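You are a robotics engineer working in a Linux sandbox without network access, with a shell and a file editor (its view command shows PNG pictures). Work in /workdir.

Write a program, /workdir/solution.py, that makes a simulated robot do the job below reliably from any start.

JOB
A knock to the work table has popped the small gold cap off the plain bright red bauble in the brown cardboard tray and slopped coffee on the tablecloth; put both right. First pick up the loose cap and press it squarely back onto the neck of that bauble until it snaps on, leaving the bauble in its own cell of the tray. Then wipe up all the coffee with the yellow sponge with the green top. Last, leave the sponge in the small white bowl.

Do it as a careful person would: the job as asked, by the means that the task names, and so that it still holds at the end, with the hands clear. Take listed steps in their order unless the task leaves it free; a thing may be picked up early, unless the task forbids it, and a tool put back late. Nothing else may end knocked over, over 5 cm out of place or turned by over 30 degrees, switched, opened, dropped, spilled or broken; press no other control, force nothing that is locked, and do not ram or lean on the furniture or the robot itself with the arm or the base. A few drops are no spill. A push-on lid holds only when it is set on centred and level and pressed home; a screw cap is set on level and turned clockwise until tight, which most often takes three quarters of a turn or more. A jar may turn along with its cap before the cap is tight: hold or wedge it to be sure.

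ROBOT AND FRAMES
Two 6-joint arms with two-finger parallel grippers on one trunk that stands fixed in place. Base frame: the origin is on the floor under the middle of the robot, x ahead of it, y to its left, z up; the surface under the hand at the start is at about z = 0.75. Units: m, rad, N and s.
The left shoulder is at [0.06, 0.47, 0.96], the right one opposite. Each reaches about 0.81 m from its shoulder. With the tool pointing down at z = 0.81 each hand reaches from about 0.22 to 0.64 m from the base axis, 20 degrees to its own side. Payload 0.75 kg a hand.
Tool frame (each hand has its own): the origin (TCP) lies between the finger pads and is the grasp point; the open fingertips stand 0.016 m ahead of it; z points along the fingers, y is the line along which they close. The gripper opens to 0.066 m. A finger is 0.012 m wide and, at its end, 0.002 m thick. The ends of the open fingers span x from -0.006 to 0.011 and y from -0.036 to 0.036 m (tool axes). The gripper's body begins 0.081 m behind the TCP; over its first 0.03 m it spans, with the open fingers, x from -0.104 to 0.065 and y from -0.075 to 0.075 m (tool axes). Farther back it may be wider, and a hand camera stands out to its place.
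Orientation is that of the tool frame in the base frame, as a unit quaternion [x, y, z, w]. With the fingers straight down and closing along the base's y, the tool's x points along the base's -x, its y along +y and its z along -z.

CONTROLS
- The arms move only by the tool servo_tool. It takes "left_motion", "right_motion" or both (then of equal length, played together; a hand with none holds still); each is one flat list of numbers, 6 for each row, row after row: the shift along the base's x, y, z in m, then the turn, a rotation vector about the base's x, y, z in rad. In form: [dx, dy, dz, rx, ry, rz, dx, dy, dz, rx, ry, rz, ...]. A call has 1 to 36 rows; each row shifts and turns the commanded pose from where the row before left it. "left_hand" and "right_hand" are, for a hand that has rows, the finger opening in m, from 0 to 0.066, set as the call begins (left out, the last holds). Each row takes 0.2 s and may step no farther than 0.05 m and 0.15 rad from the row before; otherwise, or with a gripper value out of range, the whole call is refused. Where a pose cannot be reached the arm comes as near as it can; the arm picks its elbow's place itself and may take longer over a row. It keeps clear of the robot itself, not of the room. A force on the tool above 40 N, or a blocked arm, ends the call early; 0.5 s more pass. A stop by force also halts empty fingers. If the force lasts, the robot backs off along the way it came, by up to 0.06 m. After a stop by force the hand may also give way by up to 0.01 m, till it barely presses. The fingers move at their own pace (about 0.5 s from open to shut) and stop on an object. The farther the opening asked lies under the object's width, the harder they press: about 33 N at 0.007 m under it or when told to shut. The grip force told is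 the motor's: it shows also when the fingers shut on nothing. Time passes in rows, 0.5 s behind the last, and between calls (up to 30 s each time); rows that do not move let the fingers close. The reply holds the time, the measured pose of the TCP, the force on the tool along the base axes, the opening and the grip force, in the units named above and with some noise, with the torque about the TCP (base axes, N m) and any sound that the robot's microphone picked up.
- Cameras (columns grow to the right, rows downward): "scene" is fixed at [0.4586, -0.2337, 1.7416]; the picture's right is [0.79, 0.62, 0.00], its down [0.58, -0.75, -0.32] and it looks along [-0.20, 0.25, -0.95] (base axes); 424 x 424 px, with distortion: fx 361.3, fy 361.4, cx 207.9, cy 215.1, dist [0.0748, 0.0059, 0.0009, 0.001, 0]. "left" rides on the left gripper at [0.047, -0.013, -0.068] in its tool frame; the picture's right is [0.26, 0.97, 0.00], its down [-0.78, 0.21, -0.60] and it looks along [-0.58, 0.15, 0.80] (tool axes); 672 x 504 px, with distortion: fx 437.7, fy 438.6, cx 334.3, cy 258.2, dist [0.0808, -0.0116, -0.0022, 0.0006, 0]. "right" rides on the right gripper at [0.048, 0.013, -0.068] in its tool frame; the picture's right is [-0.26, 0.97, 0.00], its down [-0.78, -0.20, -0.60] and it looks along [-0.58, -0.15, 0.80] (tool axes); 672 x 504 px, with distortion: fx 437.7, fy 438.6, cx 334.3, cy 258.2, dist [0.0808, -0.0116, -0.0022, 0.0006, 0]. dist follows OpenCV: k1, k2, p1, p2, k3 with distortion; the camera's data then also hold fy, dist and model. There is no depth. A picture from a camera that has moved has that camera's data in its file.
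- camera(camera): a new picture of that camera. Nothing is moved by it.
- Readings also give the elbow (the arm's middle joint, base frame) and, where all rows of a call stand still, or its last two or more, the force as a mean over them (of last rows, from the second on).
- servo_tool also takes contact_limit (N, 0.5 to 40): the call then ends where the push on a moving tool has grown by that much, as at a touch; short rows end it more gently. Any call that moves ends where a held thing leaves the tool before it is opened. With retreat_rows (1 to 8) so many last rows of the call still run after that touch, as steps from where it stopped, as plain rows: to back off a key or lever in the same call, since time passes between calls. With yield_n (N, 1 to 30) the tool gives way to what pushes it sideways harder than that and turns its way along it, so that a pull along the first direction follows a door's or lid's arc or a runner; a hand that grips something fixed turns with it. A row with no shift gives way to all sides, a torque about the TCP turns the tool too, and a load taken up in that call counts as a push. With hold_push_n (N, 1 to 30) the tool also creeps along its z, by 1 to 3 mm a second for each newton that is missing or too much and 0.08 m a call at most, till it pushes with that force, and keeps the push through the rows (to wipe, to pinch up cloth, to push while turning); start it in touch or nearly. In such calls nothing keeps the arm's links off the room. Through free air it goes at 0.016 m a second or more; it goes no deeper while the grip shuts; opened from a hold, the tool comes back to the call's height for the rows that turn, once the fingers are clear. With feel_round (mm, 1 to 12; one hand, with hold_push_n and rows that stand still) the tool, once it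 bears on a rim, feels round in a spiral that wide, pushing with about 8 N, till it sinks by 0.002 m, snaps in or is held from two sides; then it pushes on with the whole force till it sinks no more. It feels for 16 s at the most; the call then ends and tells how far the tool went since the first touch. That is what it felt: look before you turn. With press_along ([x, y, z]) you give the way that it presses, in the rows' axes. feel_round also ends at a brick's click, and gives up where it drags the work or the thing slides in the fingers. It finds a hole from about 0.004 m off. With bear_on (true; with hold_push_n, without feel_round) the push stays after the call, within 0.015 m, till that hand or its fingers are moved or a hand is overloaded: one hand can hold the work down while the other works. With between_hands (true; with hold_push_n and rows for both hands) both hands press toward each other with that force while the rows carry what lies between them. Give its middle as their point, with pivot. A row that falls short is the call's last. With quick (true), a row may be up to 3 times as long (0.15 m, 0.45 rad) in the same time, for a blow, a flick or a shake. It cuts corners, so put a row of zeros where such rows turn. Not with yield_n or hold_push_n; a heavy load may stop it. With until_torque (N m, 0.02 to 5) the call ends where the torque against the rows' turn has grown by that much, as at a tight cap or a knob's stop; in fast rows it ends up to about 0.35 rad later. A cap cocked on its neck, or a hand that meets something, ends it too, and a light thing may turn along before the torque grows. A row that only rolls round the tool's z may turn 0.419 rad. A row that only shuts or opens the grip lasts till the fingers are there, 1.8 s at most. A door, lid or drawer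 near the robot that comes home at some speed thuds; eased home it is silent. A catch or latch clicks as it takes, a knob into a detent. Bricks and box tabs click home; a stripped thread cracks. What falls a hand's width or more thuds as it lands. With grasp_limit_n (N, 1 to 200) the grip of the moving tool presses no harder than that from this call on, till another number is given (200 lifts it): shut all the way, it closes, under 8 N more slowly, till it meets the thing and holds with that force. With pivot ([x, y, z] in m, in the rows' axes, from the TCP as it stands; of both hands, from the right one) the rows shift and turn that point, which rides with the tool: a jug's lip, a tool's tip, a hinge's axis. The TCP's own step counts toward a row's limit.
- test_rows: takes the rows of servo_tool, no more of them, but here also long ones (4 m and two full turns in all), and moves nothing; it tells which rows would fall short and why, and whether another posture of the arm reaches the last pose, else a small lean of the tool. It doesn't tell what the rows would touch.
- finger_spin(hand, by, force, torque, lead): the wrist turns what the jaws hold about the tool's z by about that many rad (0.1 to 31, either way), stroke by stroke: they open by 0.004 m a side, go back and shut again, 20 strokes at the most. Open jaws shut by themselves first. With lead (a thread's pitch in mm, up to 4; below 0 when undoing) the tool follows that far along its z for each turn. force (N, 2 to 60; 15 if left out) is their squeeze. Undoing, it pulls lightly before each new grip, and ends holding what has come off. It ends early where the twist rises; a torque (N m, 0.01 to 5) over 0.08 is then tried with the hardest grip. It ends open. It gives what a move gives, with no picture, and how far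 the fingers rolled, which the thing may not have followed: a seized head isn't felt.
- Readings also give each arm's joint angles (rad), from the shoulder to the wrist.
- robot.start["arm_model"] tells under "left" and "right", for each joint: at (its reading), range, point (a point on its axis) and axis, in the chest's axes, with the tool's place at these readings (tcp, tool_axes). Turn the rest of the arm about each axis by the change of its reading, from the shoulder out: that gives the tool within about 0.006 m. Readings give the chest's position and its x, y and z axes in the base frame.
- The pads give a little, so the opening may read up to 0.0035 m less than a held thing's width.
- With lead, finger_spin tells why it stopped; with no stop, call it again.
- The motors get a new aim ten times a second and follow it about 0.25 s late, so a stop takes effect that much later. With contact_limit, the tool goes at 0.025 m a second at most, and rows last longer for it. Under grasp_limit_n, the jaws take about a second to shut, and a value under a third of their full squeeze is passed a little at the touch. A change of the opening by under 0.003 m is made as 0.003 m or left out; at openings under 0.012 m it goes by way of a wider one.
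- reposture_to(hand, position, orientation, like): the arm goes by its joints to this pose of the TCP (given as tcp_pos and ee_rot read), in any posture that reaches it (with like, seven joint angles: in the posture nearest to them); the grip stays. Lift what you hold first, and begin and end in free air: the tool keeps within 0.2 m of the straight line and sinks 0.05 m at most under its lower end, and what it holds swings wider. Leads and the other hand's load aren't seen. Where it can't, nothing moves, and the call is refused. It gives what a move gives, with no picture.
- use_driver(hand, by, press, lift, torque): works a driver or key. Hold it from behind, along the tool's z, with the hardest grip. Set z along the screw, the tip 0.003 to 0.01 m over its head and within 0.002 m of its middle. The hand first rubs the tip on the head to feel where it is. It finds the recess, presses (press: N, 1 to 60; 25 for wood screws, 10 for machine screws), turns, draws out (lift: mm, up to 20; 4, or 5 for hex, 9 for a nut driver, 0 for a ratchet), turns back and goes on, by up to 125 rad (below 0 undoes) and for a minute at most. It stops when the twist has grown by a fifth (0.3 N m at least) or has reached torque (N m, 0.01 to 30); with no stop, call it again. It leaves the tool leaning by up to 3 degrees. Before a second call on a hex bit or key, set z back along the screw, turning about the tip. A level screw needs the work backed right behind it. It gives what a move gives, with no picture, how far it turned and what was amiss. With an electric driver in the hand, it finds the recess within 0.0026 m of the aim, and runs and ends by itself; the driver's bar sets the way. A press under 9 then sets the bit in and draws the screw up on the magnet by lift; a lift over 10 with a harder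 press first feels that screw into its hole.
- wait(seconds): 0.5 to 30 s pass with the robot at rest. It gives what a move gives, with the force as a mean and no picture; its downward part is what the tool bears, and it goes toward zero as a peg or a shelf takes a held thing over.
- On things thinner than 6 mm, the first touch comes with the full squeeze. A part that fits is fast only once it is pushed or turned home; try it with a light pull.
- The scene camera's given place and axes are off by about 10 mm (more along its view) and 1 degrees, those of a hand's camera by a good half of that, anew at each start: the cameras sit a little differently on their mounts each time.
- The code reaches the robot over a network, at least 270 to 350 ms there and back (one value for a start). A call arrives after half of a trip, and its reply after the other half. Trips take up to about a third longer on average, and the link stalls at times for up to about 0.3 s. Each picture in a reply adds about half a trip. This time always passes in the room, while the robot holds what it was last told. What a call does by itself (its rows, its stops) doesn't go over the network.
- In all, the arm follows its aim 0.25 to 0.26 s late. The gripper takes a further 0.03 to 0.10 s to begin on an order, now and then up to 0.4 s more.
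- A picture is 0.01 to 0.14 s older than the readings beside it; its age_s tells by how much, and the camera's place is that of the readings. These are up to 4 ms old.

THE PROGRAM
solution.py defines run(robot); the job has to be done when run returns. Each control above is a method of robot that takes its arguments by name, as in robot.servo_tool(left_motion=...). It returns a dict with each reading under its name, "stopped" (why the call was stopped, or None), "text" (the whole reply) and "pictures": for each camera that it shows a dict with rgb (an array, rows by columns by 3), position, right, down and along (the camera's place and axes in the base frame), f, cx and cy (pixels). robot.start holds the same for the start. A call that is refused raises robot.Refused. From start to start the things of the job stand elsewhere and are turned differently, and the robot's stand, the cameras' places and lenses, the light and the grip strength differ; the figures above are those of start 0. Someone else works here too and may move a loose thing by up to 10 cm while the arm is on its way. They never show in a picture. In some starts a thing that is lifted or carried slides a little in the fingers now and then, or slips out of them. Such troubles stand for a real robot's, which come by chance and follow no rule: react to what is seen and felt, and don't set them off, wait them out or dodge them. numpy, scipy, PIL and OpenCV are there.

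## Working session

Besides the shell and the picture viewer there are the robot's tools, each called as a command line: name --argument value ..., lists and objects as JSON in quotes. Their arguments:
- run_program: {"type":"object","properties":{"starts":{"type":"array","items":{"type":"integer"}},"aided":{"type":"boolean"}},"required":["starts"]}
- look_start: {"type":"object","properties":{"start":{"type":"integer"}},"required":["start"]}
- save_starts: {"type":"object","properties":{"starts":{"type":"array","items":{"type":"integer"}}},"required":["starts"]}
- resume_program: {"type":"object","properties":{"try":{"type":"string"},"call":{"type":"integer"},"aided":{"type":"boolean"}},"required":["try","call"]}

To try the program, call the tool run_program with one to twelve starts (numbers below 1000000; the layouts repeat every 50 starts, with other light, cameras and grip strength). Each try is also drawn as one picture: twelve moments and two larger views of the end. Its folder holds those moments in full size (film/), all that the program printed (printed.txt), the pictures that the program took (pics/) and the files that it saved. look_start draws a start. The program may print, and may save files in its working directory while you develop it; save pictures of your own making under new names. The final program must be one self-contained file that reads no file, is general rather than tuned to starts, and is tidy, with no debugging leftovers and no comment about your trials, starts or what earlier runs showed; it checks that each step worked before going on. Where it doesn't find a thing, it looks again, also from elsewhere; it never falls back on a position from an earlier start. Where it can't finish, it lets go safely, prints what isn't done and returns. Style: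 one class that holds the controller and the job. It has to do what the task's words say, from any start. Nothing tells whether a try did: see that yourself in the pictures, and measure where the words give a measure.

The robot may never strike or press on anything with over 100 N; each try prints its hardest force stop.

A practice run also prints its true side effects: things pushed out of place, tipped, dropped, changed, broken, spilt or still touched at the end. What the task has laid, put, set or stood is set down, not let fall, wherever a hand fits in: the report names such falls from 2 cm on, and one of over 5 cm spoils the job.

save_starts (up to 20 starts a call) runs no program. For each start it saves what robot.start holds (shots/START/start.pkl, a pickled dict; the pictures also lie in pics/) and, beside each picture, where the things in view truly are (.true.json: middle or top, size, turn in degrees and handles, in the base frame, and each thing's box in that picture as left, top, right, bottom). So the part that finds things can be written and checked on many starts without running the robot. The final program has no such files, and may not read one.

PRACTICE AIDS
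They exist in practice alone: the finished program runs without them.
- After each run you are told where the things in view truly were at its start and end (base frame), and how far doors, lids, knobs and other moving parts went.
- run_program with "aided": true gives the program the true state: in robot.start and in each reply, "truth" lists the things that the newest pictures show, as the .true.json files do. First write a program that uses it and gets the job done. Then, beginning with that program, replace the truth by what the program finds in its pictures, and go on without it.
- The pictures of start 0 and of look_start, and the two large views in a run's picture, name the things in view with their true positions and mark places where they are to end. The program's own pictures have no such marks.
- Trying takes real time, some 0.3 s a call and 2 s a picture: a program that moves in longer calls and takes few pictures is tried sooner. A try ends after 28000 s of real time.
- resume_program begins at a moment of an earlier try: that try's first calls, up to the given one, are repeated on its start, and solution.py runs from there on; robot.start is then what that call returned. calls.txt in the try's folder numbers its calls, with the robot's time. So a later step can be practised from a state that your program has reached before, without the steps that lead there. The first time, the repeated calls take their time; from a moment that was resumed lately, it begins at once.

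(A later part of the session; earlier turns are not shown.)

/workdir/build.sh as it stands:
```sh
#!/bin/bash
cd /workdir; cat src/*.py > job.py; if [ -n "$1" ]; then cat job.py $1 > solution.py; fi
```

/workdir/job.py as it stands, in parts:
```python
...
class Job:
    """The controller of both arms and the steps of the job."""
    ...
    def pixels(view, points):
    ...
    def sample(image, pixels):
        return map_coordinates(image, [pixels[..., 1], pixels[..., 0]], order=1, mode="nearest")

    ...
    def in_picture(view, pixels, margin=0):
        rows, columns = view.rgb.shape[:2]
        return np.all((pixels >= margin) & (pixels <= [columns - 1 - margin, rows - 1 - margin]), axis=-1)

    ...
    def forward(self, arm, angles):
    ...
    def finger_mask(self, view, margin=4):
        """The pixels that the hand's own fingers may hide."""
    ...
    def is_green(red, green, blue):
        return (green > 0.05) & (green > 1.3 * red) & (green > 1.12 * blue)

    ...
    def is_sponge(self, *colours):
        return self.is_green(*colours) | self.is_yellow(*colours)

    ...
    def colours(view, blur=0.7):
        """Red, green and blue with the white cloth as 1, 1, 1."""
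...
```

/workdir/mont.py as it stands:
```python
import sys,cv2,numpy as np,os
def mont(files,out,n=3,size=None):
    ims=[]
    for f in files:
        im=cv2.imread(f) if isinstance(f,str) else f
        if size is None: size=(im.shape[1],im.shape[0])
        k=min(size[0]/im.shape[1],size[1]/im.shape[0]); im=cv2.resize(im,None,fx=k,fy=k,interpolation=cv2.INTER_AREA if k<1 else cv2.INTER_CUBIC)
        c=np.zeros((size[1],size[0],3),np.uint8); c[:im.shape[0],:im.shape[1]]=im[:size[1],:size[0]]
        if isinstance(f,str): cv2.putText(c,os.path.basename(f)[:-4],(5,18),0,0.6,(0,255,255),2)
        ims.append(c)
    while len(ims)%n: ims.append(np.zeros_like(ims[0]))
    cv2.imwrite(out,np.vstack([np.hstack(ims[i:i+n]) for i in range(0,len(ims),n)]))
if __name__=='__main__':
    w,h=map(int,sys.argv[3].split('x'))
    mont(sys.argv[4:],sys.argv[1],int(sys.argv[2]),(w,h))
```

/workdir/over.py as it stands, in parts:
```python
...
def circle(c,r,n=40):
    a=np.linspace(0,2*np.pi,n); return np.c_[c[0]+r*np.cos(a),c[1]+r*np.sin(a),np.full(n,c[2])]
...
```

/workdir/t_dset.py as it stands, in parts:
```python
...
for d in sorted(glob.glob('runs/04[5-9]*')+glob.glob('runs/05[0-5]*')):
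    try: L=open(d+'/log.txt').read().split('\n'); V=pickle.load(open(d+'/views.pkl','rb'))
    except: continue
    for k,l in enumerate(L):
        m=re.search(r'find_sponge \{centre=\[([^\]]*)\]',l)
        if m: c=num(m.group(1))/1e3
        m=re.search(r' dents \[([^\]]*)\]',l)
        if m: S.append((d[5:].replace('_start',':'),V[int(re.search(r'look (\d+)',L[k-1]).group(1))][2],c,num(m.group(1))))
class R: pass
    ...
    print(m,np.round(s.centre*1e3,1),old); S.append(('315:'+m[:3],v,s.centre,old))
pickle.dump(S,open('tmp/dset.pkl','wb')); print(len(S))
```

```bash
cd /workdir && ./build.sh main.py && diff solution.py final_v1.py && cat main.py && python t_dset.py; cat vw.py; cat t_vis.py | head -60
```

```text
def run(robot):
    Job(robot).run()
158_right [ 276.4 -129.1  782.9] [0.04642234 1.3       ]
173_right [ 277.3 -128.3  782.9] [-0.02115183  0.        ]
175_right [ 277.3 -128.3  782.9] [0.08311518 0.        ]
162
import sys,pickle,numpy as np,cv2
from mont import mont
# vw.py run cols WxH crop(x0,y0,x1,y1|-) idx...
V=pickle.load(open(sys.argv[1]+'/views.pkl','rb')); w,h=map(int,sys.argv[3].split('x'))
idx=[]
for a in sys.argv[5:]:
    if ':' in a: l,u=a.split(':'); idx+=list(range(int(l),min(int(u),len(V))))
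    else: idx.append(int(a))
ims=[]
for i in idx or range(len(V)):
    c,t,v=V[i][:3]; im=v.rgb[...,::-1].copy()
    if sys.argv[4]!='-' and c!='scene': x0,y0,x1,y1=map(int,sys.argv[4].split(',')); im=im[y0:y1,x0:x1]
    k=min(w/im.shape[1],h/im.shape[0]); im=cv2.resize(im,None,fx=k,fy=k,interpolation=cv2.INTER_CUBIC if k>1 else cv2.INTER_AREA)
    cv2.putText(im,f'{i} t{t:.0f}',(4,16),0,.55,(0,255,255),2); ims.append(im)
mont(ims,'tmp/a.png',int(sys.argv[2]),(w,h)); print(len(V))
import pickle,numpy as np,itertools
from job import *
class R: pass
res={}
offs=[(dx,dy) for dx in (-.045,-.025,-.005,.015) for dy in (0,-.03,-.045,-.06,-.075)]
for s in range(50):
    r=R(); r.start=pickle.load(open(f'shots/{s}/start.pkl','rb')); J=Job(r)
    v=J.placed(r.start['pictures']['left'],'left'); v.opening=.0146
    v.read_tool=DOWNWARD; v.tcp=np.array([0,0,.9])-DOWNWARD@TIP; J.relocate(v,'left')
    hid=(J.finger_mask(v)|J.cap_mask(v,np.array([0,0,.001])))*1.
    disc=np.vstack([J.ring(NOWHERE,UP,r_,int(600*r_)) for r_ in (.01,.018,.024,.029)])
    for o in offs:
        for e in itertools.product((-.025,0,.025),repeat=2):
            p=J.pixels(v,disc+[-o[0]+e[0],-o[1]+e[1],BALL_Z])
            res.setdefault(o,[]).append(np.mean(J.in_picture(v,p,2)&(J.sample(hid,p)==0)))
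for o in offs: a=np.array(res[o]); print(o,'min %.2f p10 %.2f med %.2f  centred min %.2f'%(a.min(),np.percentile(a,10),np.median(a),a[4::9].min()))
```

```bash
cd /workdir && cat > t_dview.py <<'E'
import pickle,sys,numpy as np,cv2
from job import *
from mont import mont
S=pickle.load(open('tmp/dset.pkl','rb'))
ims=[]
for i in map(int,sys.argv[1:]):
    n,v,c,old=S[i]; im=v.rgb[...,::-1].copy()
    im=(255*(im/255.)**.6).astype(np.uint8)
    for side in (-1,1):
        for a in np.arange(-.03,.0301,.004):
            p=Job.pixels(v,c+a*v.tool[:,0]+side*.0316*v.tool[:,1]); cv2.circle(im,tuple(np.round(p).astype(int)),1,(0,0,255),-1)
    cv2.putText(im,f'{i} {n} {np.round(old,2)}',(4,16),0,.55,(0,255,255),2); ims.append(im)
mont(ims,'tmp/a.png',2,(672,504))
E
python t_dview.py 159 160 161 3; python - <<'E'
import pickle,numpy as np
S=pickle.load(open('/workdir/tmp/dset.pkl','rb'))
print(' | '.join(f'{i} {n} {o[0]:.1f},{o[1]:.1f}' for i,(n,v,c,o) in enumerate(S)))
E
```

```text
0 045:122 -0.0,-0.0 | 1 045:122 0.0,0.0 | 2 045:138 0.0,-0.0 | 3 045:138 -0.1,-0.0 | 4 045:20 -0.0,-0.0 | 5 045:20 0.1,-0.1 | 6 045:24 -0.1,-0.0 | 7 045:24 0.0,-0.0 | 8 046:217 0.1,0.5 | 9 046:217 0.0,-0.0 | 10 046:217 0.0,-0.1 | 11 046:225 3.0,-0.1 | 12 046:225 -0.0,1.6 | 13 046:225 -0.0,0.0 | 14 046:225 0.1,-0.1 | 15 046:226 2.0,-0.0 | 16 046:226 0.0,0.1 | 17 046:226 0.0,-0.0 | 18 046:226 0.1,-0.3 | 19 046:226 1.4,0.9 | 20 046:226 0.0,-1.8 | 21 046:226 1.2,1.0 | 22 046:226 0.1,-1.3 | 23 046:226 1.3,0.6 | 24 046:226 0.1,0.0 | 25 046:226 6.5,0.9 | 26 046:226 2.1,-0.1 | 27 046:227 0.0,-0.0 | 28 046:227 -0.0,-0.0 | 29 046:227 1.4,-11.6 | 30 046:227 -0.0,0.3 | 31 046:227 0.1,2.4 | 32 046:227 3.2,-0.0 | 33 046:227 0.0,0.3 | 34 046:227 0.1,0.0 | 35 046:228 0.1,-0.1 | 36 046:228 0.0,0.0 | 37 046:229 2.7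,1.2 | 38 046:229 -0.0,1.2 | 39 046:229 0.8,0.5 | 40 046:229 3.0,-0.1 | 41 046:229 2.9,1.2 | 42 046:229 1.7,2.0 | 43 046:229 2.6,0.0 | 44 046:229 0.1,0.0 | 45 046:229 -0.0,-0.0 | 46 046:230 2.9,0.0 | 47 046:230 0.7,0.0 | 48 046:230 0.0,0.0 | 49 046:230 -0.0,0.0 | 50 046:231 -0.0,-0.0 | 51 046:231 0.1,-0.1 | 52 049:232 1.8,-0.0 | 53 049:232 0.0,0.3 | 54 049:232 -0.0,0.0 | 55 049:233 -0.0,-0.0 | 56 049:233 -0.1,-0.0 | 57 049:234 -0.0,-0.0 | 58 049:234 -0.0,0.0 | 59 049:235 -0.0,1.3 | 60 049:235 0.0,0.6 | 61 049:235 0.0,1.2 | 62 049:235 -0.0,-0.0 | 63 049:235 0.0,-0.0 | 64 049:238 0.0,0.6 | 65 049:238 -0.1,0.0 | 66 049:238 -0.1,-0.0 | 67 049:239 0.0,1.4 | 68 049:239 -0.1,-0.0 | 69 049:239 0.0,-0.1 | 70 049:240 -0.0,0.0 | 71 049:240 0.0,-0.1 | 72 049:241 0.0,0.0 | 73 049:241 -0.0,0.1 | 74 050:218 0.1,-0.0 | 75 050:218 0.1,-0.1 | 76 050:222 3.5,-0.1 | 77 050:222 0.1,-0.1 | 78 050:222 0.0,-0.0 | 79 050:242 0.3,0.0 | 80 050:242 0.0,0.0 | 81 050:243 -0.0,2.0 | 82 050:243 0.0,-0.0 | 83 050:243 -0.0,0.0 | 84 050:244 0.0,-0.0 | 85 050:244 -0.0,-0.1 | 86 050:244 0.0,-0.1 | 87 050:244 0.1,-0.0 | 88 050:244 -0.0,-0.1 | 89 050:244 0.0,-0.2 | 90 050:244 -0.0,-0.0 | 91 050:244 -0.0,-0.1 | 92 050:244 -0.0,-0.1 | 93 050:244 0.1,0.0 | 94 050:246 -0.0,-0.1 | 95 050:246 0.0,-0.0 | 96 050:247 -0.0,0.0 | 97 050:247 0.1,-0.1 | 98 050:248 -0.0,1.8 | 99 050:248 0.2,-0.0 | 100 050:248 0.0,0.0 | 101 050:249 -0.0,1.5 | 102 050:249 -0.0,-0.0 | 103 050:249 0.0,0.0 | 104 050:272 3.6,0.0 | 105 050:272 -0.0,0.1 | 106 050:272 -0.0,-0.0 | 107 051:244 0.1,-0.0 | 108 051:244 0.1,-0.1 | 109 052:244 -0.1,0.0 | 110 052:244 0.0,-0.0 | 111 052:244 0.0,-0.0 | 112 052:244 -0.0,0.0 | 113 053:300 0.1,1.1 | 114 053:300 -0.0,-0.1 | 115 053:300 0.0,-0.0 | 116 053:301 -0.0,0.5 | 117 053:301 -0.0,1.7 | 118 053:301 -0.0,-0.0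 | 119 053:301 0.1,-0.1 | 120 053:302 3.2,0.0 | 121 053:302 -0.0,-0.0 | 122 053:302 -0.1,0.0 | 123 053:303 -0.0,-0.0 | 124 053:303 -0.0,0.1 | 125 053:304 0.0,2.0 | 126 053:304 -0.0,1.8 | 127 053:304 0.0,0.3 | 128 053:304 0.1,-0.1 | 129 053:305 0.1,0.4 | 130 053:305 0.1,-0.0 | 131 053:305 0.1,0.0 | 132 053:306 -0.1,0.0 | 133 053:306 -0.0,-0.1 | 134 053:307 -0.1,0.0 | 135 053:307 0.1,-0.0 | 136 053:308 -0.0,-0.0 | 137 053:308 -0.0,-0.1 | 138 053:309 3.5,-0.1 | 139 053:309 2.1,-0.1 | 140 053:309 -0.1,-0.0 | 141 053:309 0.1,0.0 | 142 055:222 3.3,-0.0 | 143 055:222 0.1,0.0 | 144 055:222 -0.0,-0.0 | 145 055:248 0.0,1.9 | 146 055:248 -0.0,2.1 | 147 055:248 0.1,2.2 | 148 055:248 1.5,-0.0 | 149 055:248 -0.0,2.4 | 150 055:248 0.1,2.0 | 151 055:248 -0.0,1.6 | 152 055:248 -0.0,2.0 | 153 055:248 -0.1,2.0 | 154 055:248 0.0,-0.0 | 155 055:248 0.0,0.1 | 156 055:309 1.9,-0.1 | 157 055:309 0.0,-0.0 | 158 055:309 0.0,0.0 | 159 315:158 0.0,1.3 | 160 315:173 -0.0,0.0 | 161 315:175 0.1,0.0
```

View /workdir/tmp/a.png

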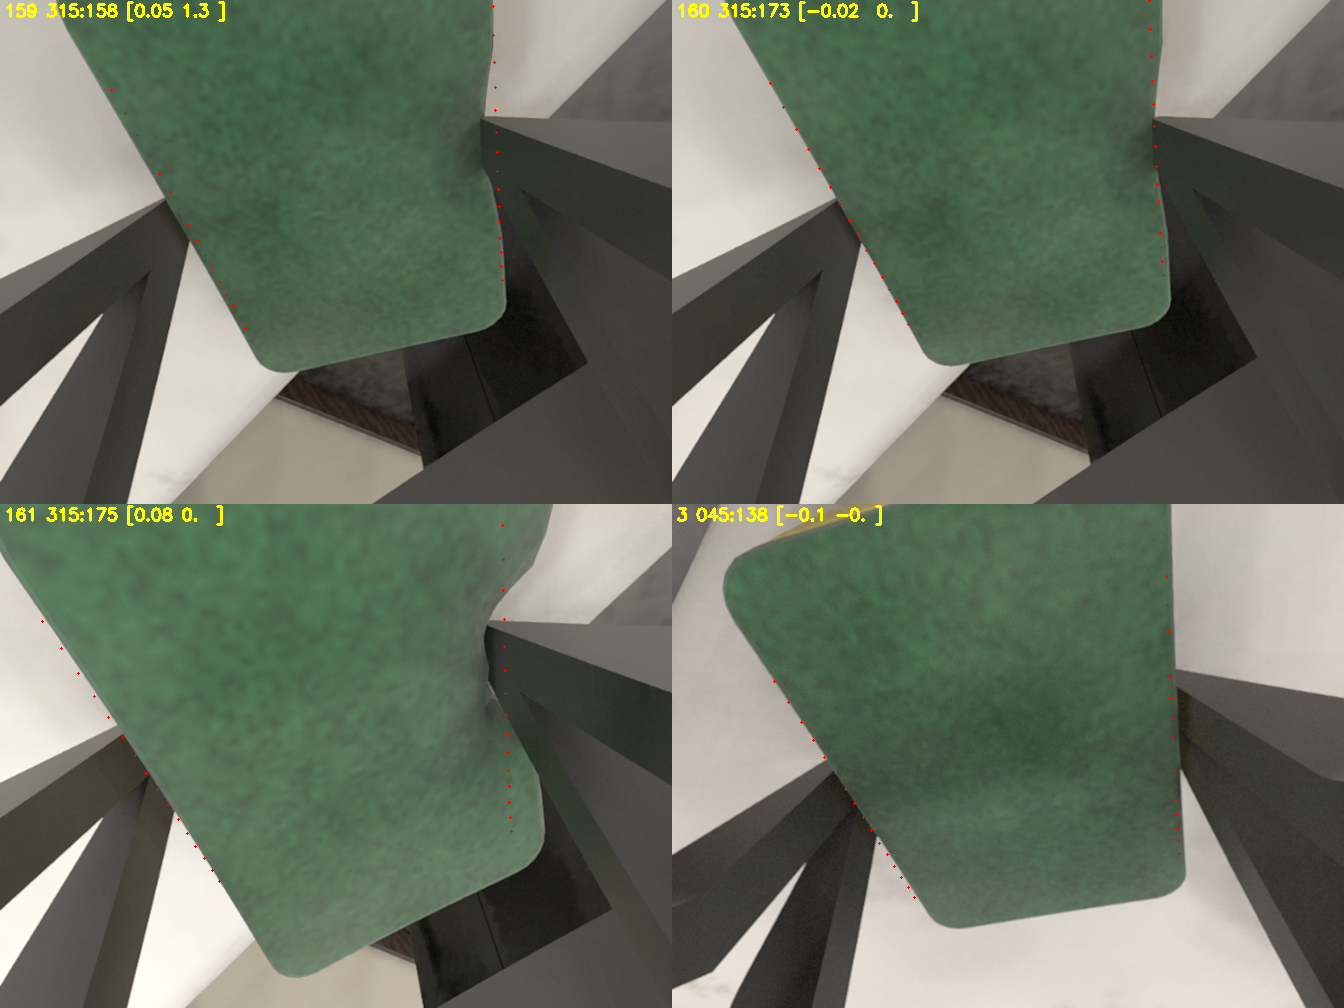

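```bash
cd /workdir && cat > t_dnew.py <<'E'
import pickle,sys,numpy as np,cv2
from job import *
class R: pass
r=R(); r.start=pickle.load(open('shots/15/start.pkl','rb')); J=Job(r)
S=pickle.load(open('tmp/dset.pkl','rb'))
def prof(self,view,top):
    along, across = np.arange(-0.030, 0.0301, 0.002), np.arange(0.018, 0.044, 0.0002)
    spine = top + along[:, None, None] * view.tool[:, 0]
    red, green, blue = self.colours(view, 1.2)
    tint = np.clip(np.log((green+0.02)/(red+0.02)),0,0.3)
    out=[]
    for side in (-1,1):
        spots = self.pixels(view, spine + side * across[:, None] * view.tool[:, 1])
        g=self.sample(self.is_green(red,green,blue)*1.0,spots)
        width=across[0]+0.0002*np.cumprod(g>0.5,axis=1).sum(1)
        edge=self.pixels(view,spine[:,0]+side*width[:,None]*view.tool[:,1])
        out.append((along,width,self.in_picture(view,edge,3),self.sample(self.finger_mask(view)*1.0,edge)>0))
    return out
if __name__=='__main__':
  for i in map(int,sys.argv[1:]):
    n,v,c,old=S[i]; print(i,n,old.round(1))
    for a,w,ok,f in prof(J,v,c): print(' '.join(('%4.1f'%(x*1e3) if o else '  - ')+('f' if ff else ' ') for x,o,ff in zip(w,ok,f)))
E
python t_dnew.py 159 160 161 3 8 9 16 60 79 127 129 20 29
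```

```text
159 315:158 [0.  1.3]
32.8  32.8  32.6  32.4  32.4  32.6  32.8  32.6  32.8  32.6  32.6  32.6  32.6  32.6  32.8f 33.0f 33.0f 33.0f 33.0f 33.0f 32.8f 32.8  32.8  32.6  32.8  32.8  32.8  32.8  32.8  33.0  33.0 
31.8  31.8  31.6  31.6  31.8  31.8  31.8  31.8  31.6  31.2  31.0  30.6f 30.4f 30.0f 30.0f 29.4f 29.4f 29.6f 29.6f 29.6f 29.2f 29.4  29.8  30.2  30.6  31.0  31.2  31.4  31.4    -     -  
160 315:173 [-0.  0.]
31.4  31.4  31.4  31.2  31.2  31.4  31.2  31.4  31.4  31.4  31.4  31.4  31.4  31.4f 31.6f 31.6f 31.6f 31.8f 31.6f 31.4f 31.4  31.4  31.4  31.4  31.4  31.4  31.4  31.4  31.2  31.4  31.4 
32.6  32.6  32.6  32.8  32.8  32.6  32.8  32.8  32.6  32.4  32.4  31.8  32.0f 32.0f 31.8f 31.6f 31.4f 31.6f 31.8f 31.4f 31.6  31.8  32.2  32.6  32.8  33.2  33.2  33.2    -     -     -  
161 315:175 [0.1 0. ]
30.8  30.8  31.0  30.8  30.8  30.8  30.8  30.6  30.8  30.8  30.6  30.8f 30.8f 30.8f 30.6f 30.6f 30.6f 31.0f 31.0f 30.8f 30.8f 30.8f 30.6  30.8  30.6  30.8  30.8  30.6  30.8  30.6  30.8 
37.4  37.2  37.2  37.0  36.8  36.8f 36.6f 37.4f 37.6f 38.2f 38.0f 37.2f 29.6  28.0  27.8  28.0  27.8  27.6  27.8f 26.6  27.0  27.2  27.4  27.6  29.6  31.0  34.6  34.6  36.6    -     -  
3 045:138 [-0.1 -0. ]
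30.0  30.0  30.2  30.0  30.4  30.4  30.2  30.2  30.4  30.6  30.6  30.6f 30.8f 30.8f 31.0f 31.0f 31.0f 31.0f 31.2f 31.4f 31.0f 31.2f 31.0f 31.0  31.2  31.2  31.2  31.2  31.2  31.2  31.2 
32.2  32.2  32.2  32.2  32.4  32.2  32.2  32.2  32.2  32.2  32.2  32.2f 32.4f 32.4f 32.4f 32.6f 32.4f 32.4f 32.4f 32.4f 32.6f 32.4f 32.4f 32.4f 32.2  32.2  32.2  32.2  32.4  32.4  32.2 
8 046:217 [0.1 0.5]
31.2  31.4  31.2  31.4  31.4  31.4  31.4  31.4  31.4  31.4  31.4  31.4  31.4  31.4f 31.6f 31.8f 31.8f 31.6f 31.8f 31.4f 31.6f 31.6  31.4  31.6  31.6  31.6  31.4  31.6  31.4  31.6  31.6 
31.6  31.6  31.6  31.6  31.6  31.8  31.6  31.8  31.6  31.6  31.4  31.6f 31.4f 31.6f 31.4f 31.4f 31.2f 31.0f 31.0f 30.6f 30.4f 30.6  30.8  31.2  31.6  31.8  31.8  32.0  32.0  32.0  32.0 
9 046:217 [ 0. -0.]
31.2  31.2  31.2  31.2  31.2  31.2  31.2  31.0  31.2  31.2  31.4  31.2  31.2f 31.6f 31.4f 31.6f 31.6f 31.6f 31.6f 31.4f 31.4f 31.4  31.4  31.4  31.6  31.6  31.4  31.6  31.6  31.6  31.6 
31.8  32.0  31.8  32.0  31.8  32.0  31.8  32.0  31.8  31.8  31.8  31.8  32.0  32.0  31.8f 32.2f 32.2f 32.2f 32.2f 32.2f 32.0f 32.0  32.0  32.0  32.0  32.0  32.0  32.0  32.2  32.0  32.0 
16 046:226 [0.  0.1]
31.8  31.8  31.8  32.0  32.0  31.8  31.8  31.8  31.8  31.8  31.8  31.8  32.0f 32.4f 32.4f 32.8f 32.2f 32.2f 32.0f 32.0f 31.8  31.8  31.8  31.8  32.0  32.0  31.8  31.8  31.8  31.8  31.8 
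31.2  31.0  31.2  31.2  31.2  31.2  31.2  31.2  31.2  31.2  31.0  31.2f 31.8f 32.0f 32.0f 32.0f 31.8f 31.8f 31.6f 31.6f 31.4  31.4  31.6  31.6  31.6  31.6  31.6  31.6  31.8  31.8  31.6 
60 049:235 [0.  0.6]
31.2  31.2  31.2  30.8  31.0  31.0  31.0  31.0  30.8  30.8  31.0  30.8  30.8f 31.0f 31.0f 31.0f 31.0f 31.0f 30.8f 30.8f 30.6  30.6  30.6  30.6  30.6  30.6  30.4  30.6  30.6  30.6  30.4 
34.0  33.8  33.8  33.8  33.8  34.0  33.8  33.8  33.8  33.6  33.4  33.4  33.2  33.0f 33.2f 33.2f 33.2f 33.2f 33.0f 33.4f 33.0  33.2  33.4  33.6  33.8  34.0  34.0  34.2  34.2  34.2  34.2 
79 050:242 [0.3 0. ]
32.6  32.4  32.4  32.2  32.0  32.4  32.4  32.4  32.4  32.4  32.2  32.0  32.0f 31.8f 31.8f 31.4f 31.2f 30.8f 30.4f 30.0f 30.0f 28.6f 29.6  30.4  30.8  31.8  31.8  32.0  31.8  32.0  32.0 
31.2  31.0  31.2  31.0  31.2  31.2  31.4  31.2  31.4  31.2  31.2  31.6  31.4  31.4  31.4  31.6f 31.6f 31.6f 31.6f 31.4f 31.4  31.6f 31.4  31.6  31.8  31.6  31.8  31.8  31.8  31.8  31.8 
127 053:304 [0.  0.3]
31.8  31.6  31.8  31.8  32.0  31.8  31.6  31.8  31.8  31.6  31.8  31.8f 32.2f 32.2f 32.4f 32.2f 32.2f 32.0f 32.2f 31.8  31.8  31.8  31.8  31.8  31.8  31.8  31.8  31.8  31.8  31.8  31.8 
32.4  32.4  32.4  32.4  32.4  32.4  32.4  32.2  32.0  31.8  31.8  31.4  31.4f 31.4f 31.6f 31.6f 31.8f 32.2f 32.2f 32.2f 32.4  32.4  32.6  32.6  32.6  32.4  32.4  32.4  32.4    -     -  
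129 053:305 [0.1 0.4]
31.0  31.0  31.0  31.0  31.0  30.8  30.8  31.0  30.8  31.0  30.8  30.8f 31.0f 31.4f 31.2f 31.2f 31.2f 31.2f 31.0f 30.8f 30.8  31.0  30.8  30.8  30.8  30.8  30.8  30.8  30.8  31.0  30.8 
34.4  34.2  34.2  34.2  34.2  34.2  34.2  33.8  33.6  33.4  33.2  33.0  32.8f 33.0f 33.4f 33.4f 33.4f 33.6f 33.8f 33.8  33.8  34.0  34.0  34.0  34.0  34.0  34.0    -     -     -     -  
20 046:226 [ 0.  -1.8]
31.6  31.4  31.6  31.6  31.6  31.4  31.6  31.4  31.6  31.6  31.6  31.6  31.6  31.8f 32.6f 32.4f 32.2f 32.0f 32.0f 32.0f 31.6f 31.6  31.6  31.6  31.8  31.8  31.6  31.6  31.6  31.6  31.6 
32.0  31.8  32.0  31.8  32.0  31.8  31.8  31.8  32.0  31.8  31.8  31.8  32.0  31.8f 32.0f 32.8f 32.6f 32.8f 32.6f 32.8f 32.0f 32.0  32.0  32.0  32.0  31.8  31.8  31.8  31.8  31.8  31.6 
29 046:227 [  1.4 -11.6]
31.4  31.2  31.2  30.8  31.0  30.8  30.6  30.2  29.8  29.4  29.2  28.8  28.4  28.2f 24.8  24.6  27.8f 28.2f 28.2f 28.4f 26.2  28.6  29.0  29.0  29.6  29.8  29.8  29.8  29.8  29.8  30.0 
31.8  32.0  32.0  31.8  31.8  32.0  31.8  32.0  32.0  31.8  31.8  32.0  32.0  32.0  32.2f 32.2f 32.2f 32.4f 32.2f 32.2f 32.2  32.4  32.4  32.4  32.4  32.4  32.4  32.4  32.6  32.4    -  
```

```bash
cd /workdir && cat > t_dnew2.py <<'E'
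from t_dnew import *
def dents(self, view, top):
    along, across = np.arange(-0.030, 0.0301, 0.002), np.arange(0.018, 0.044, 0.0002)
    spine = top + along[:, None, None] * view.tool[:, 0]
    sponge = self.is_sponge(*self.colours(view, 1.2)) * 1.0
    depths = np.zeros(2)
    for finger, side in enumerate((-1, 1)):
        spots = self.pixels(view, spine + side * across[:, None] * view.tool[:, 1])
        edge = np.argmin(self.sample(sponge, spots) > 0.5, axis=1)
        shows = self.in_picture(view, spots[np.arange(len(along)), edge], 3)
        ends, near = shows & (np.abs(along) > 0.021), shows & (np.abs(along) < 0.017)
        line = np.polyval(np.polyfit(along[ends], across[edge][ends], 1), along)
        depths[finger] = np.sort((line - across[edge])[near])[-4:].mean()
    return depths
rows=[]
for i,(n,v,c,old) in enumerate(S):
    d=dents(J,v,c)*1e3
    for k in (0,1): rows.append((d[k],old[k],i,n,k))
rows.sort()
print(np.histogram([r[0] for r in rows],[-1,0,.1,.2,.3,.4,.5,.6,.7,.8,1,1.5,2,3,20]))
for r in rows:
    if (r[0]>.3 and r[1]<.8) or (r[1]>.3 and r[0]<1): print('%.2f old %.2f %d %s %d'%r)
E
python t_dnew2.py
```

```text
(array([ 39, 133,  74,  12,   2,   2,   1,   0,   0,   4,   6,   3,   8,
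        35]), array([-1. ,  0. ,  0.1,  0.2,  0.3,  0.4,  0.5,  0.6,  0.7,  0.8,  1. ,
        1.5,  2. ,  3. , 20. ]))
-3.52 old 0.90 25 046:226 1
0.04 old 2.40 31 046:227 1
0.06 old 0.90 19 046:226 1
0.08 old 1.40 19 046:226 0
0.08 old 0.60 23 046:226 1
0.09 old 1.20 21 046:226 0
0.11 old 1.00 21 046:226 1
0.13 old 1.30 23 046:226 0
0.17 old 0.50 39 046:229 1
0.20 old 1.20 41 046:229 1
0.23 old 2.00 42 046:229 1
0.26 old 2.10 26 046:226 0
0.28 old 1.20 38 046:229 1
0.29 old 1.20 37 046:229 1
0.33 old 0.10 130 053:305 0
0.39 old 0.10 128 053:304 0
0.40 old 0.10 24 046:226 0
0.49 old 6.50 25 046:226 0
0.51 old 0.30 33 046:227 1
0.82 old 0.00 104 050:272 1
0.85 old -0.10 11 046:225 1
0.95 old 0.30 127 053:304 1
0.99 old 0.60 60 049:235 1
1.01 old -0.00 106 050:272 1
1.14 old -1.30 22 046:226 1
1.14 old 0.40 129 053:305 1
1.26 old 0.50 8 046:217 1
1.34 old -0.10 35 046:228 1
1.40 old 0.50 116 053:301 1
1.52 old 0.00 160 315:173 1
1.66 old 0.00 36 046:228 0
2.39 old 0.70 47 046:230 0
2.48 old 0.30 79 050:242 0
5.49 old 0.60 64 049:238 1
8.76 old 0.00 161 315:175 1
```

```bash
cd /workdir && sed -i 's/mont(ims,.tmp\/a.png.,2,(672,504))/mont([cv2.resize(i,(448,336),interpolation=cv2.INTER_AREA) for i in ims],"tmp\/a.png",3,(448,336))/' t_dview.py && python t_dview.py 19 31 25 26 35 36 106 22 64
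```

```text
(no output)
```

View /workdir/tmp/a.png

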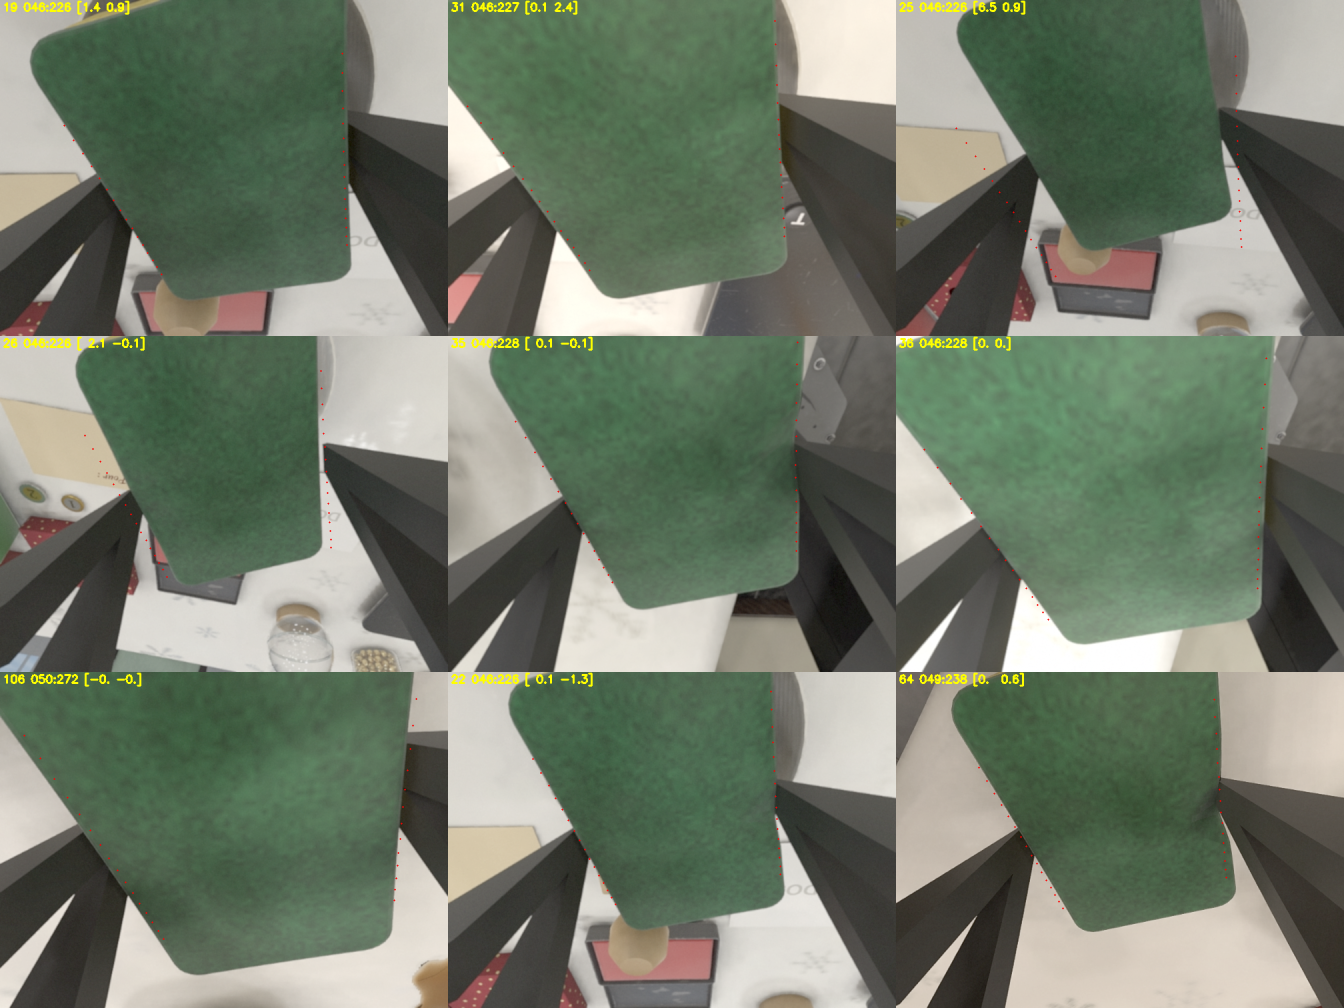

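```bash
cd /workdir && sed -i 's/edge = np.argmin(self.sample(sponge, spots) > 0.5, axis=1)/edge = np.cumsum(self.sample(sponge, spots) - 0.5, axis=1).argmax(1)/' t_dnew2.py && python t_dnew2.py | grep -v ' 046:22[679]'; python t_dnew.py 36 106 104 11
```

```text
(array([ 37, 139,  76,  12,   1,   1,   2,   0,   0,   4,   6,   2,   8,
        35]), array([-1. ,  0. ,  0.1,  0.2,  0.3,  0.4,  0.5,  0.6,  0.7,  0.8,  1. ,
        1.5,  2. ,  3. , 20. ]))
0.33 old 0.10 130 053:305 0
0.82 old 0.00 104 050:272 1
0.85 old -0.10 11 046:225 1
0.95 old 0.30 127 053:304 1
0.99 old 0.60 60 049:235 1
1.01 old -0.00 106 050:272 1
1.14 old 0.40 129 053:305 1
1.26 old 0.50 8 046:217 1
1.34 old -0.10 35 046:228 1
1.40 old 0.50 116 053:301 1
1.52 old 0.00 160 315:173 1
2.39 old 0.70 47 046:230 0
2.48 old 0.30 79 050:242 0
4.34 old 0.60 64 049:238 1
8.76 old 0.00 161 315:175 1
36 046:228 [0. 0.]
29.0  25.4  26.0  24.8  27.6  29.8  23.6  29.0  21.0  30.0  30.2f 30.4f 27.2  30.6f 30.8f 30.8f 30.8f 31.0f 31.2f 31.0f 31.0f 31.2f 30.8f 31.2  31.2  31.2  31.2  31.2  31.4  31.6  31.6 
32.0  32.0  32.0  32.0  31.6  32.2  32.0  32.2  32.0  32.2  32.2  32.2  32.2  32.4f 32.4f 32.4f 32.2f 32.4f 32.2f 32.4f 32.4f 32.6f 32.4f 32.4  32.4  32.4  32.4  32.4  32.6  32.6  32.4 
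106 050:272 [-0. -0.]
32.6  32.6  32.4  32.4  32.6  32.6  32.8  32.8  32.6  32.8  32.8f 33.0f 32.6f 33.0f 32.8f 33.0f 32.8f 32.8f 32.8f 32.8f 33.0f 33.0f 32.8  32.8  32.8  33.0  33.0  33.0  33.0  33.0  33.0 
30.8  31.0  30.6  31.0  31.0  31.0  31.0  30.8  31.0  30.8  31.0  30.8  31.0f 30.8f 30.8f 30.8f 31.0f 30.8f 30.8f 30.8f 30.8f 30.6f 30.6  30.6  30.8  30.6    -     -     -     -     -  
104 050:272 [3.6 0. ]
34.2  34.0  34.2  33.8  33.8  33.4  33.2  32.4  31.8  31.2  30.6  30.0  24.8  24.4  25.6  25.6  25.2  26.2  24.6  24.4  25.8  28.8  29.0  31.2  33.2  33.6  33.8  34.0  34.0  34.2  34.2 
29.8  29.8  29.8  29.8  30.0  29.8  30.0  29.8  30.0  29.8  29.8  29.8  29.8  29.8  30.0f 30.0f 30.0f 30.0f 30.2f 30.0f 29.8  29.8  29.8  29.8  30.0    -     -     -     -     -     -  
11 046:225 [ 3.  -0.1]
32.4  32.4  32.2  32.2  32.2  32.0  32.0  31.6  31.0  30.4  29.6  29.4  28.6  23.8  24.0  24.6  26.0  26.0  25.8  23.4  24.0  25.8  28.0  30.0  30.8  31.8  32.2  32.2  32.4  32.4  32.6 
31.2  31.2  31.2  31.2  31.4  31.2  31.2  31.2  31.2  31.2  31.2  31.2  31.2  31.0  31.2f 31.4f 31.2f 31.4f 31.0f 31.2f 31.2  31.2  31.2  31.2  31.2  31.2    -     -     -     -     -  
```

```bash
cd /workdir && python - <<'E'
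s=open('t_dnew2.py').read()
a=s.index("        shows = self.in_picture"); b=s.index("    return depths")
s=s[:a]+'''        shows = self.in_picture(view, spots[np.arange(len(along)), edge], 3)
        places, widths, ends = along[shows], across[edge][shows], np.r_[:4, -4:0]
        line = np.polyval(np.polyfit(places[ends], widths[ends], 1), places)
        depths[finger] = np.sort(line - widths)[-4:].mean()
'''+s[b:]
open('t_dnew2.py','w').write(s)
E
python t_dnew2.py | grep -v ' 046:22[679]'
```

```text
(array([  0,  53, 170,  26,   3,   1,   4,   9,   4,   2,   8,   1,  10,
        33]), array([-1. ,  0. ,  0.1,  0.2,  0.3,  0.4,  0.5,  0.6,  0.7,  0.8,  1. ,
        1.5,  2. ,  3. , 20. ]))
0.33 old 0.10 130 053:305 0
0.53 old 0.10 135 053:307 0
0.57 old 0.10 14 046:225 0
0.62 old -0.00 137 053:308 0
0.63 old 0.00 10 046:217 0
0.63 old -0.00 112 052:244 0
0.63 old 0.10 75 050:218 0
0.64 old 0.10 119 053:301 0
0.65 old 0.00 36 046:228 0
0.67 old 0.10 51 046:231 0
0.67 old -0.00 83 050:243 0
0.69 old 0.10 128 053:304 0
0.71 old -0.00 73 049:241 0
0.81 old 0.10 97 050:247 0
0.95 old 0.30 127 053:304 1
1.01 old 0.60 60 049:235 1
1.14 old 0.40 129 053:305 1
1.28 old 0.50 8 046:217 1
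1.35 old -0.10 35 046:228 1
1.43 old 0.50 116 053:301 1
1.46 old 0.00 160 315:173 1
2.43 old 0.70 47 046:230 0
2.53 old 0.30 79 050:242 0
4.36 old 0.60 64 049:238 1
8.21 old 0.00 161 315:175 1
```

```bash
cd /workdir && python t_dnew.py 97 73 128; sed -i 's/np.sort(line - widths)\[-4:\]/np.sort((line - widths)[np.abs(places) < 0.017])[-4:]/' t_dnew2.py; python t_dnew2.py | grep -v ' 046:22[679]'
```

```text
97 050:247 [ 0.1 -0.1]
31.2  28.6  27.8  29.4  31.4  31.2  31.0  31.2  31.4  31.4  31.4f 31.4f 31.2f 31.8f 31.6f 31.6f 31.4f 31.6f 31.8f 31.6f 31.6f 31.4f 31.6f 31.4  31.6  31.6  31.4  31.6  31.6  31.6  31.6 
31.8  31.8  32.0  32.0  32.0  32.0  31.8  32.2  32.0  32.0  32.0  32.0  32.2  32.2f 32.2f 32.4f 32.2f 32.4f 32.2f 32.4f 32.2f 32.4f 32.4f 32.4f 32.2f 32.2  32.2  32.4  32.4  32.2  32.4 
73 049:241 [-0.   0.1]
31.2  31.4  27.8  31.4  31.4  31.2  31.2  31.2  31.4  31.4  31.2  31.2f 31.2f 31.6f 31.6f 31.8f 31.6f 31.6f 31.6f 31.6f 31.6f 31.6f 31.8f 31.6f 31.8  31.6  31.4  31.6  31.4  31.6  31.6 
31.4  31.4  31.4  31.4  31.2  31.6  31.4  31.6  31.6  31.4  31.4  31.6  31.6  31.6f 31.8f 31.8f 31.6f 31.8f 31.6f 31.8f 31.6f 32.0f 32.0f 31.8f 31.8f 31.8  31.8  31.8  31.8  31.8  31.8 
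128 053:304 [ 0.1 -0.1]
30.6  30.8  27.2  31.0  31.0  30.6  30.8  30.8  30.6  31.0  30.6f 31.2f 31.0f 28.4f 31.0f 31.4f 31.2f 31.2f 31.2f 31.6f 31.0f 31.0f 31.0  31.0  31.2  31.2  31.0  31.0  31.0  31.0    -  
32.0  32.0  32.0  32.0  31.8  32.0  31.8  32.0  32.0  31.8  31.8  32.0  32.0  32.0f 32.0f 32.0f 32.0f 32.0f 32.0f 32.0f 32.0f 32.0f 32.0f 32.0  32.0  31.8  32.0  32.0  31.8  31.8    -  
(array([ 40, 134,  82,  11,   1,   1,   2,   0,   0,   1,   7,   1,  10,
        33]), array([-1. ,  0. ,  0.1,  0.2,  0.3,  0.4,  0.5,  0.6,  0.7,  0.8,  1. ,
        1.5,  2. ,  3. , 20. ]))
0.33 old 0.10 130 053:305 0
0.95 old 0.30 127 053:304 1
1.01 old 0.60 60 049:235 1
1.14 old 0.40 129 053:305 1
1.28 old 0.50 8 046:217 1
1.35 old -0.10 35 046:228 1
1.43 old 0.50 116 053:301 1
1.46 old 0.00 160 315:173 1
2.43 old 0.70 47 046:230 0
2.53 old 0.30 79 050:242 0
4.36 old 0.60 64 049:238 1
8.21 old 0.00 161 315:175 1
```

```bash
cd /workdir && python - <<'E'
s=open('t_dnew2.py').read()
a=s.index("        shows = self.in_picture"); b=s.index("    return depths")
s=s[:a]+'''        shows = self.in_picture(view, spots[np.arange(len(along)), edge], 3)
        outline = np.c_[along, across[edge]][shows]
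        line = np.interp(outline[:, 0], *np.median([outline[:5], outline[-5:]], axis=1).T)
        depths[finger] = np.sort((line - outline[:, 1])[5:-5])[-3]
'''+s[b:]
open('t_dnew2.py','w').write(s)
E
python t_dnew2.py | grep -v ' 046:22[679]'
```

```text
(array([ 24, 136,  86,  19,   3,   2,   1,   0,   0,   2,   6,   1,  15,
        28]), array([-1. ,  0. ,  0.1,  0.2,  0.3,  0.4,  0.5,  0.6,  0.7,  0.8,  1. ,
        1.5,  2. ,  3. , 20. ]))
0.32 old 0.10 130 053:305 0
0.97 old 0.60 60 049:235 1
1.00 old 0.30 127 053:304 1
1.10 old 0.40 129 053:305 1
1.26 old 0.50 8 046:217 1
1.29 old -0.10 35 046:228 1
1.40 old 0.50 116 053:301 1
1.47 old 0.00 160 315:173 1
2.14 old 0.30 79 050:242 0
2.14 old 0.70 47 046:230 0
3.26 old 0.60 64 049:238 1
8.10 old 0.00 161 315:175 1
```

```bash
cd /workdir && cat > t_loop.py <<'E'
import pickle,glob,re,numpy as np,cv2
from job import *
from mont import mont
ims=[]
for d in sorted(glob.glob('runs/053*')+glob.glob('runs/057*')):
    L=open(d+'/log.txt').read().split('\n'); V=pickle.load(open(d+'/views.pkl','rb'))
    hits=[(k,l) for k,l in enumerate(L) if 'cap_on_cloth [' in l]
    k,l=hits[-2]
    j=[int(re.search(r'look (\d+)',x).group(1)) for x in L[:k] if ' look ' in x][-1]
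    v=V[j][2]; c=np.array([float(x) for x in re.search(r'\[([^\]]*)\]',l).group(1).split()])/1e3
    u,w=np.round(Job.pixels(v,c+[0,0,.008])).astype(int)
    im=cv2.resize(v.rgb[w-60:w+60,u-60:u+60,::-1],(240,240),interpolation=cv2.INTER_CUBIC).copy()
    cv2.putText(im,d[5:],(4,16),0,.5,(0,0,255),1); ims.append(im)
mont(ims,'tmp/a.png',5,(240,240))
E
python t_loop.py; python - <<'E'
import pickle,numpy as np
s=pickle.load(open('/workdir/shots/0/start.pkl','rb')); print(np.round(s['arm_model']['left']['range'],2).tolist())
E
for n in 313 314 315 316; do echo $n; grep -nE '0\.009|snap' runs/058_start$n/calls.txt | cut -c1-160 | head -5; done
```

```text
[[-3.05, 3.05], [-1.82, 1.22], [0.0, 0.0], [0.03, 3.11], [-3.05, 3.05], [-1.83, 2.2], [-3.05, 3.05]]
313
314
315
316
```

View /workdir/tmp/a.png

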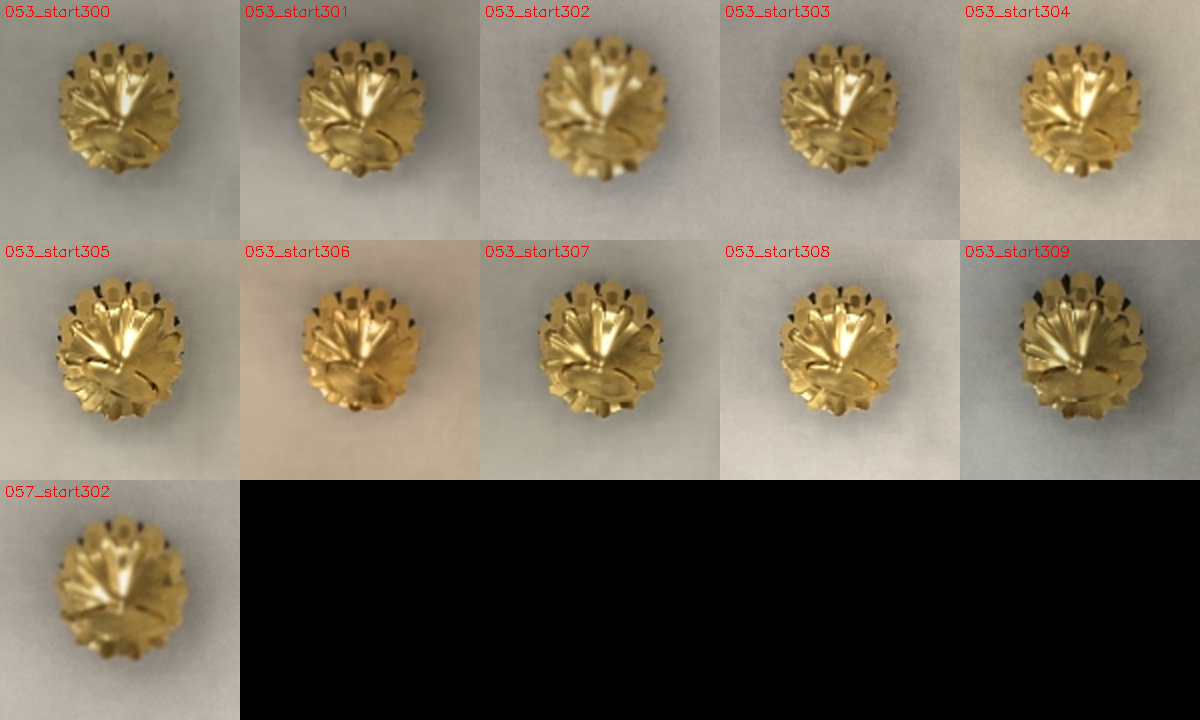

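```bash
cd /workdir && python - <<'E'
import pickle,numpy as np
from job import *
np.set_printoptions(precision=4,suppress=True,linewidth=150)
class R: pass
for s in (0,7,320):
    r=R(); r.start=pickle.load(open(f'shots/{s}/start.pkl','rb')); J=Job(r)
    for h in ('left','right'):
        a=J.arms[h]
        if s==0: print(a.points); print(a.hinges); print(a.tcp,a.tool[:,2],a.zero)
        w=a.tcp-.2*a.tool[:,2]
        d=lambda p,i:np.linalg.norm(np.cross(p-a.points[i],a.hinges[i]))
        print(s,h,'wrist off axes',[round(d(w,i),4) for i in range(6)],'shoulder off base axis',round(d(a.points[1],0),4))
        L=[]
        for e in np.arange(0,1,.05):
            q=a.zero.copy(); q[2]=e; p,ax,_=J.forward(a,q); L.append(np.linalg.norm(p-.2*ax[:,2]-a.points[1]))
        print(np.array(L))
E
```

```text
[[0.0599 0.4699 0.9119]
 [0.0599 0.4699 0.9599]
 [0.1367 0.4039 1.2485]
 [0.2873 0.2747 1.2238]
 [0.3626 0.21   1.2114]
 [0.3616 0.2109 1.1067]]
[[ 0.      0.     -1.    ]
 [ 0.6513  0.7588  0.    ]
 [ 0.6513  0.7588  0.    ]
 [-0.753   0.6463  0.1236]
 [ 0.6513  0.7588 -0.0001]
 [ 0.0099 -0.0083  0.9999]]
[0.3607 0.2117 1.0117] [-0.0091  0.0083 -0.9999] [0.7093 0.1416 1.5532 0.0002 1.4598 0.7081]
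0 left wrist off axes [np.float64(0.3989), np.float64(0.4717), np.float64(0.2999), np.float64(0.0002), np.float64(0.0003), np.float64(0.0001)] shoulder off base axis 0.0
[0.6028 0.6041 0.605  0.6056 0.6057 0.6055 0.6049 0.604  0.6026 0.6009 0.5988 0.5963 0.5935 0.5902 0.5867 0.5827 0.5784 0.5737 0.5687 0.5633]
[[ 0.0599 -0.4701  0.9118]
 [ 0.0599 -0.4701  0.9599]
 [ 0.1782 -0.356   1.2178]
 [ 0.3202 -0.219   1.1852]
 [ 0.3912 -0.1505  1.1689]
 [ 0.3902 -0.1513  1.0642]]
[[ 0.      0.      1.    ]
 [-0.6943  0.7197  0.    ]
 [-0.6943  0.7197  0.    ]
 [ 0.71    0.685  -0.163 ]
 [-0.6942  0.7198  0.0008]
 [-0.0093 -0.0077 -0.9999]]
[ 0.3894 -0.152   0.9692] [-0.0085 -0.0077 -0.9999] [0.7674 0.3714 1.3631 0.0009 1.4191 0.7655]
0 right wrist off axes [np.float64(0.4603), np.float64(0.5056), np.float64(0.2999), np.float64(0.0003), np.float64(0.0003), np.float64(0.0001)] shoulder off base axis 0.0
[0.6028 0.6041 0.605  0.6055 0.6057 0.6055 0.6049 0.6039 0.6026 0.6009 0.5988 0.5963 0.5935 0.5902 0.5867 0.5827 0.5784 0.5737 0.5687 0.5633]
7 left wrist off axes [np.float64(0.4257), np.float64(0.5332), np.float64(0.3), np.float64(0.0002), np.float64(0.0002), np.float64(0.0001)] shoulder off base axis 0.0
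[0.6029 0.6042 0.6051 0.6056 0.6058 0.6056 0.605  0.604  0.6027 0.601  0.5989 0.5964 0.5935 0.5903 0.5867 0.5828 0.5785 0.5738 0.5688 0.5634]
7 right wrist off axes [np.float64(0.4491), np.float64(0.5055), np.float64(0.2999), np.float64(0.0003), np.float64(0.0003), np.float64(0.0002)] shoulder off base axis 0.0
[0.6028 0.6041 0.6051 0.6056 0.6058 0.6055 0.605  0.604  0.6026 0.6009 0.5988 0.5963 0.5935 0.5903 0.5867 0.5827 0.5784 0.5737 0.5687 0.5633]
320 left wrist off axes [np.float64(0.4162), np.float64(0.5103), np.float64(0.2999), np.float64(0.0003), np.float64(0.0003), np.float64(0.0001)] shoulder off base axis 0.0
[0.6029 0.6042 0.6051 0.6056 0.6058 0.6056 0.605  0.604  0.6027 0.6009 0.5988 0.5964 0.5935 0.5903 0.5867 0.5828 0.5784 0.5738 0.5687 0.5633]
320 right wrist off axes [np.float64(0.4016), np.float64(0.5151), np.float64(0.3), np.float64(0.0002), np.float64(0.0002), np.float64(0.0001)] shoulder off base axis 0.0
[0.6028 0.6041 0.6051 0.6056 0.6058 0.6056 0.605  0.604  0.6027 0.6009 0.5988 0.5964 0.5935 0.5903 0.5867 0.5828 0.5784 0.5738 0.5687 0.5633]
```

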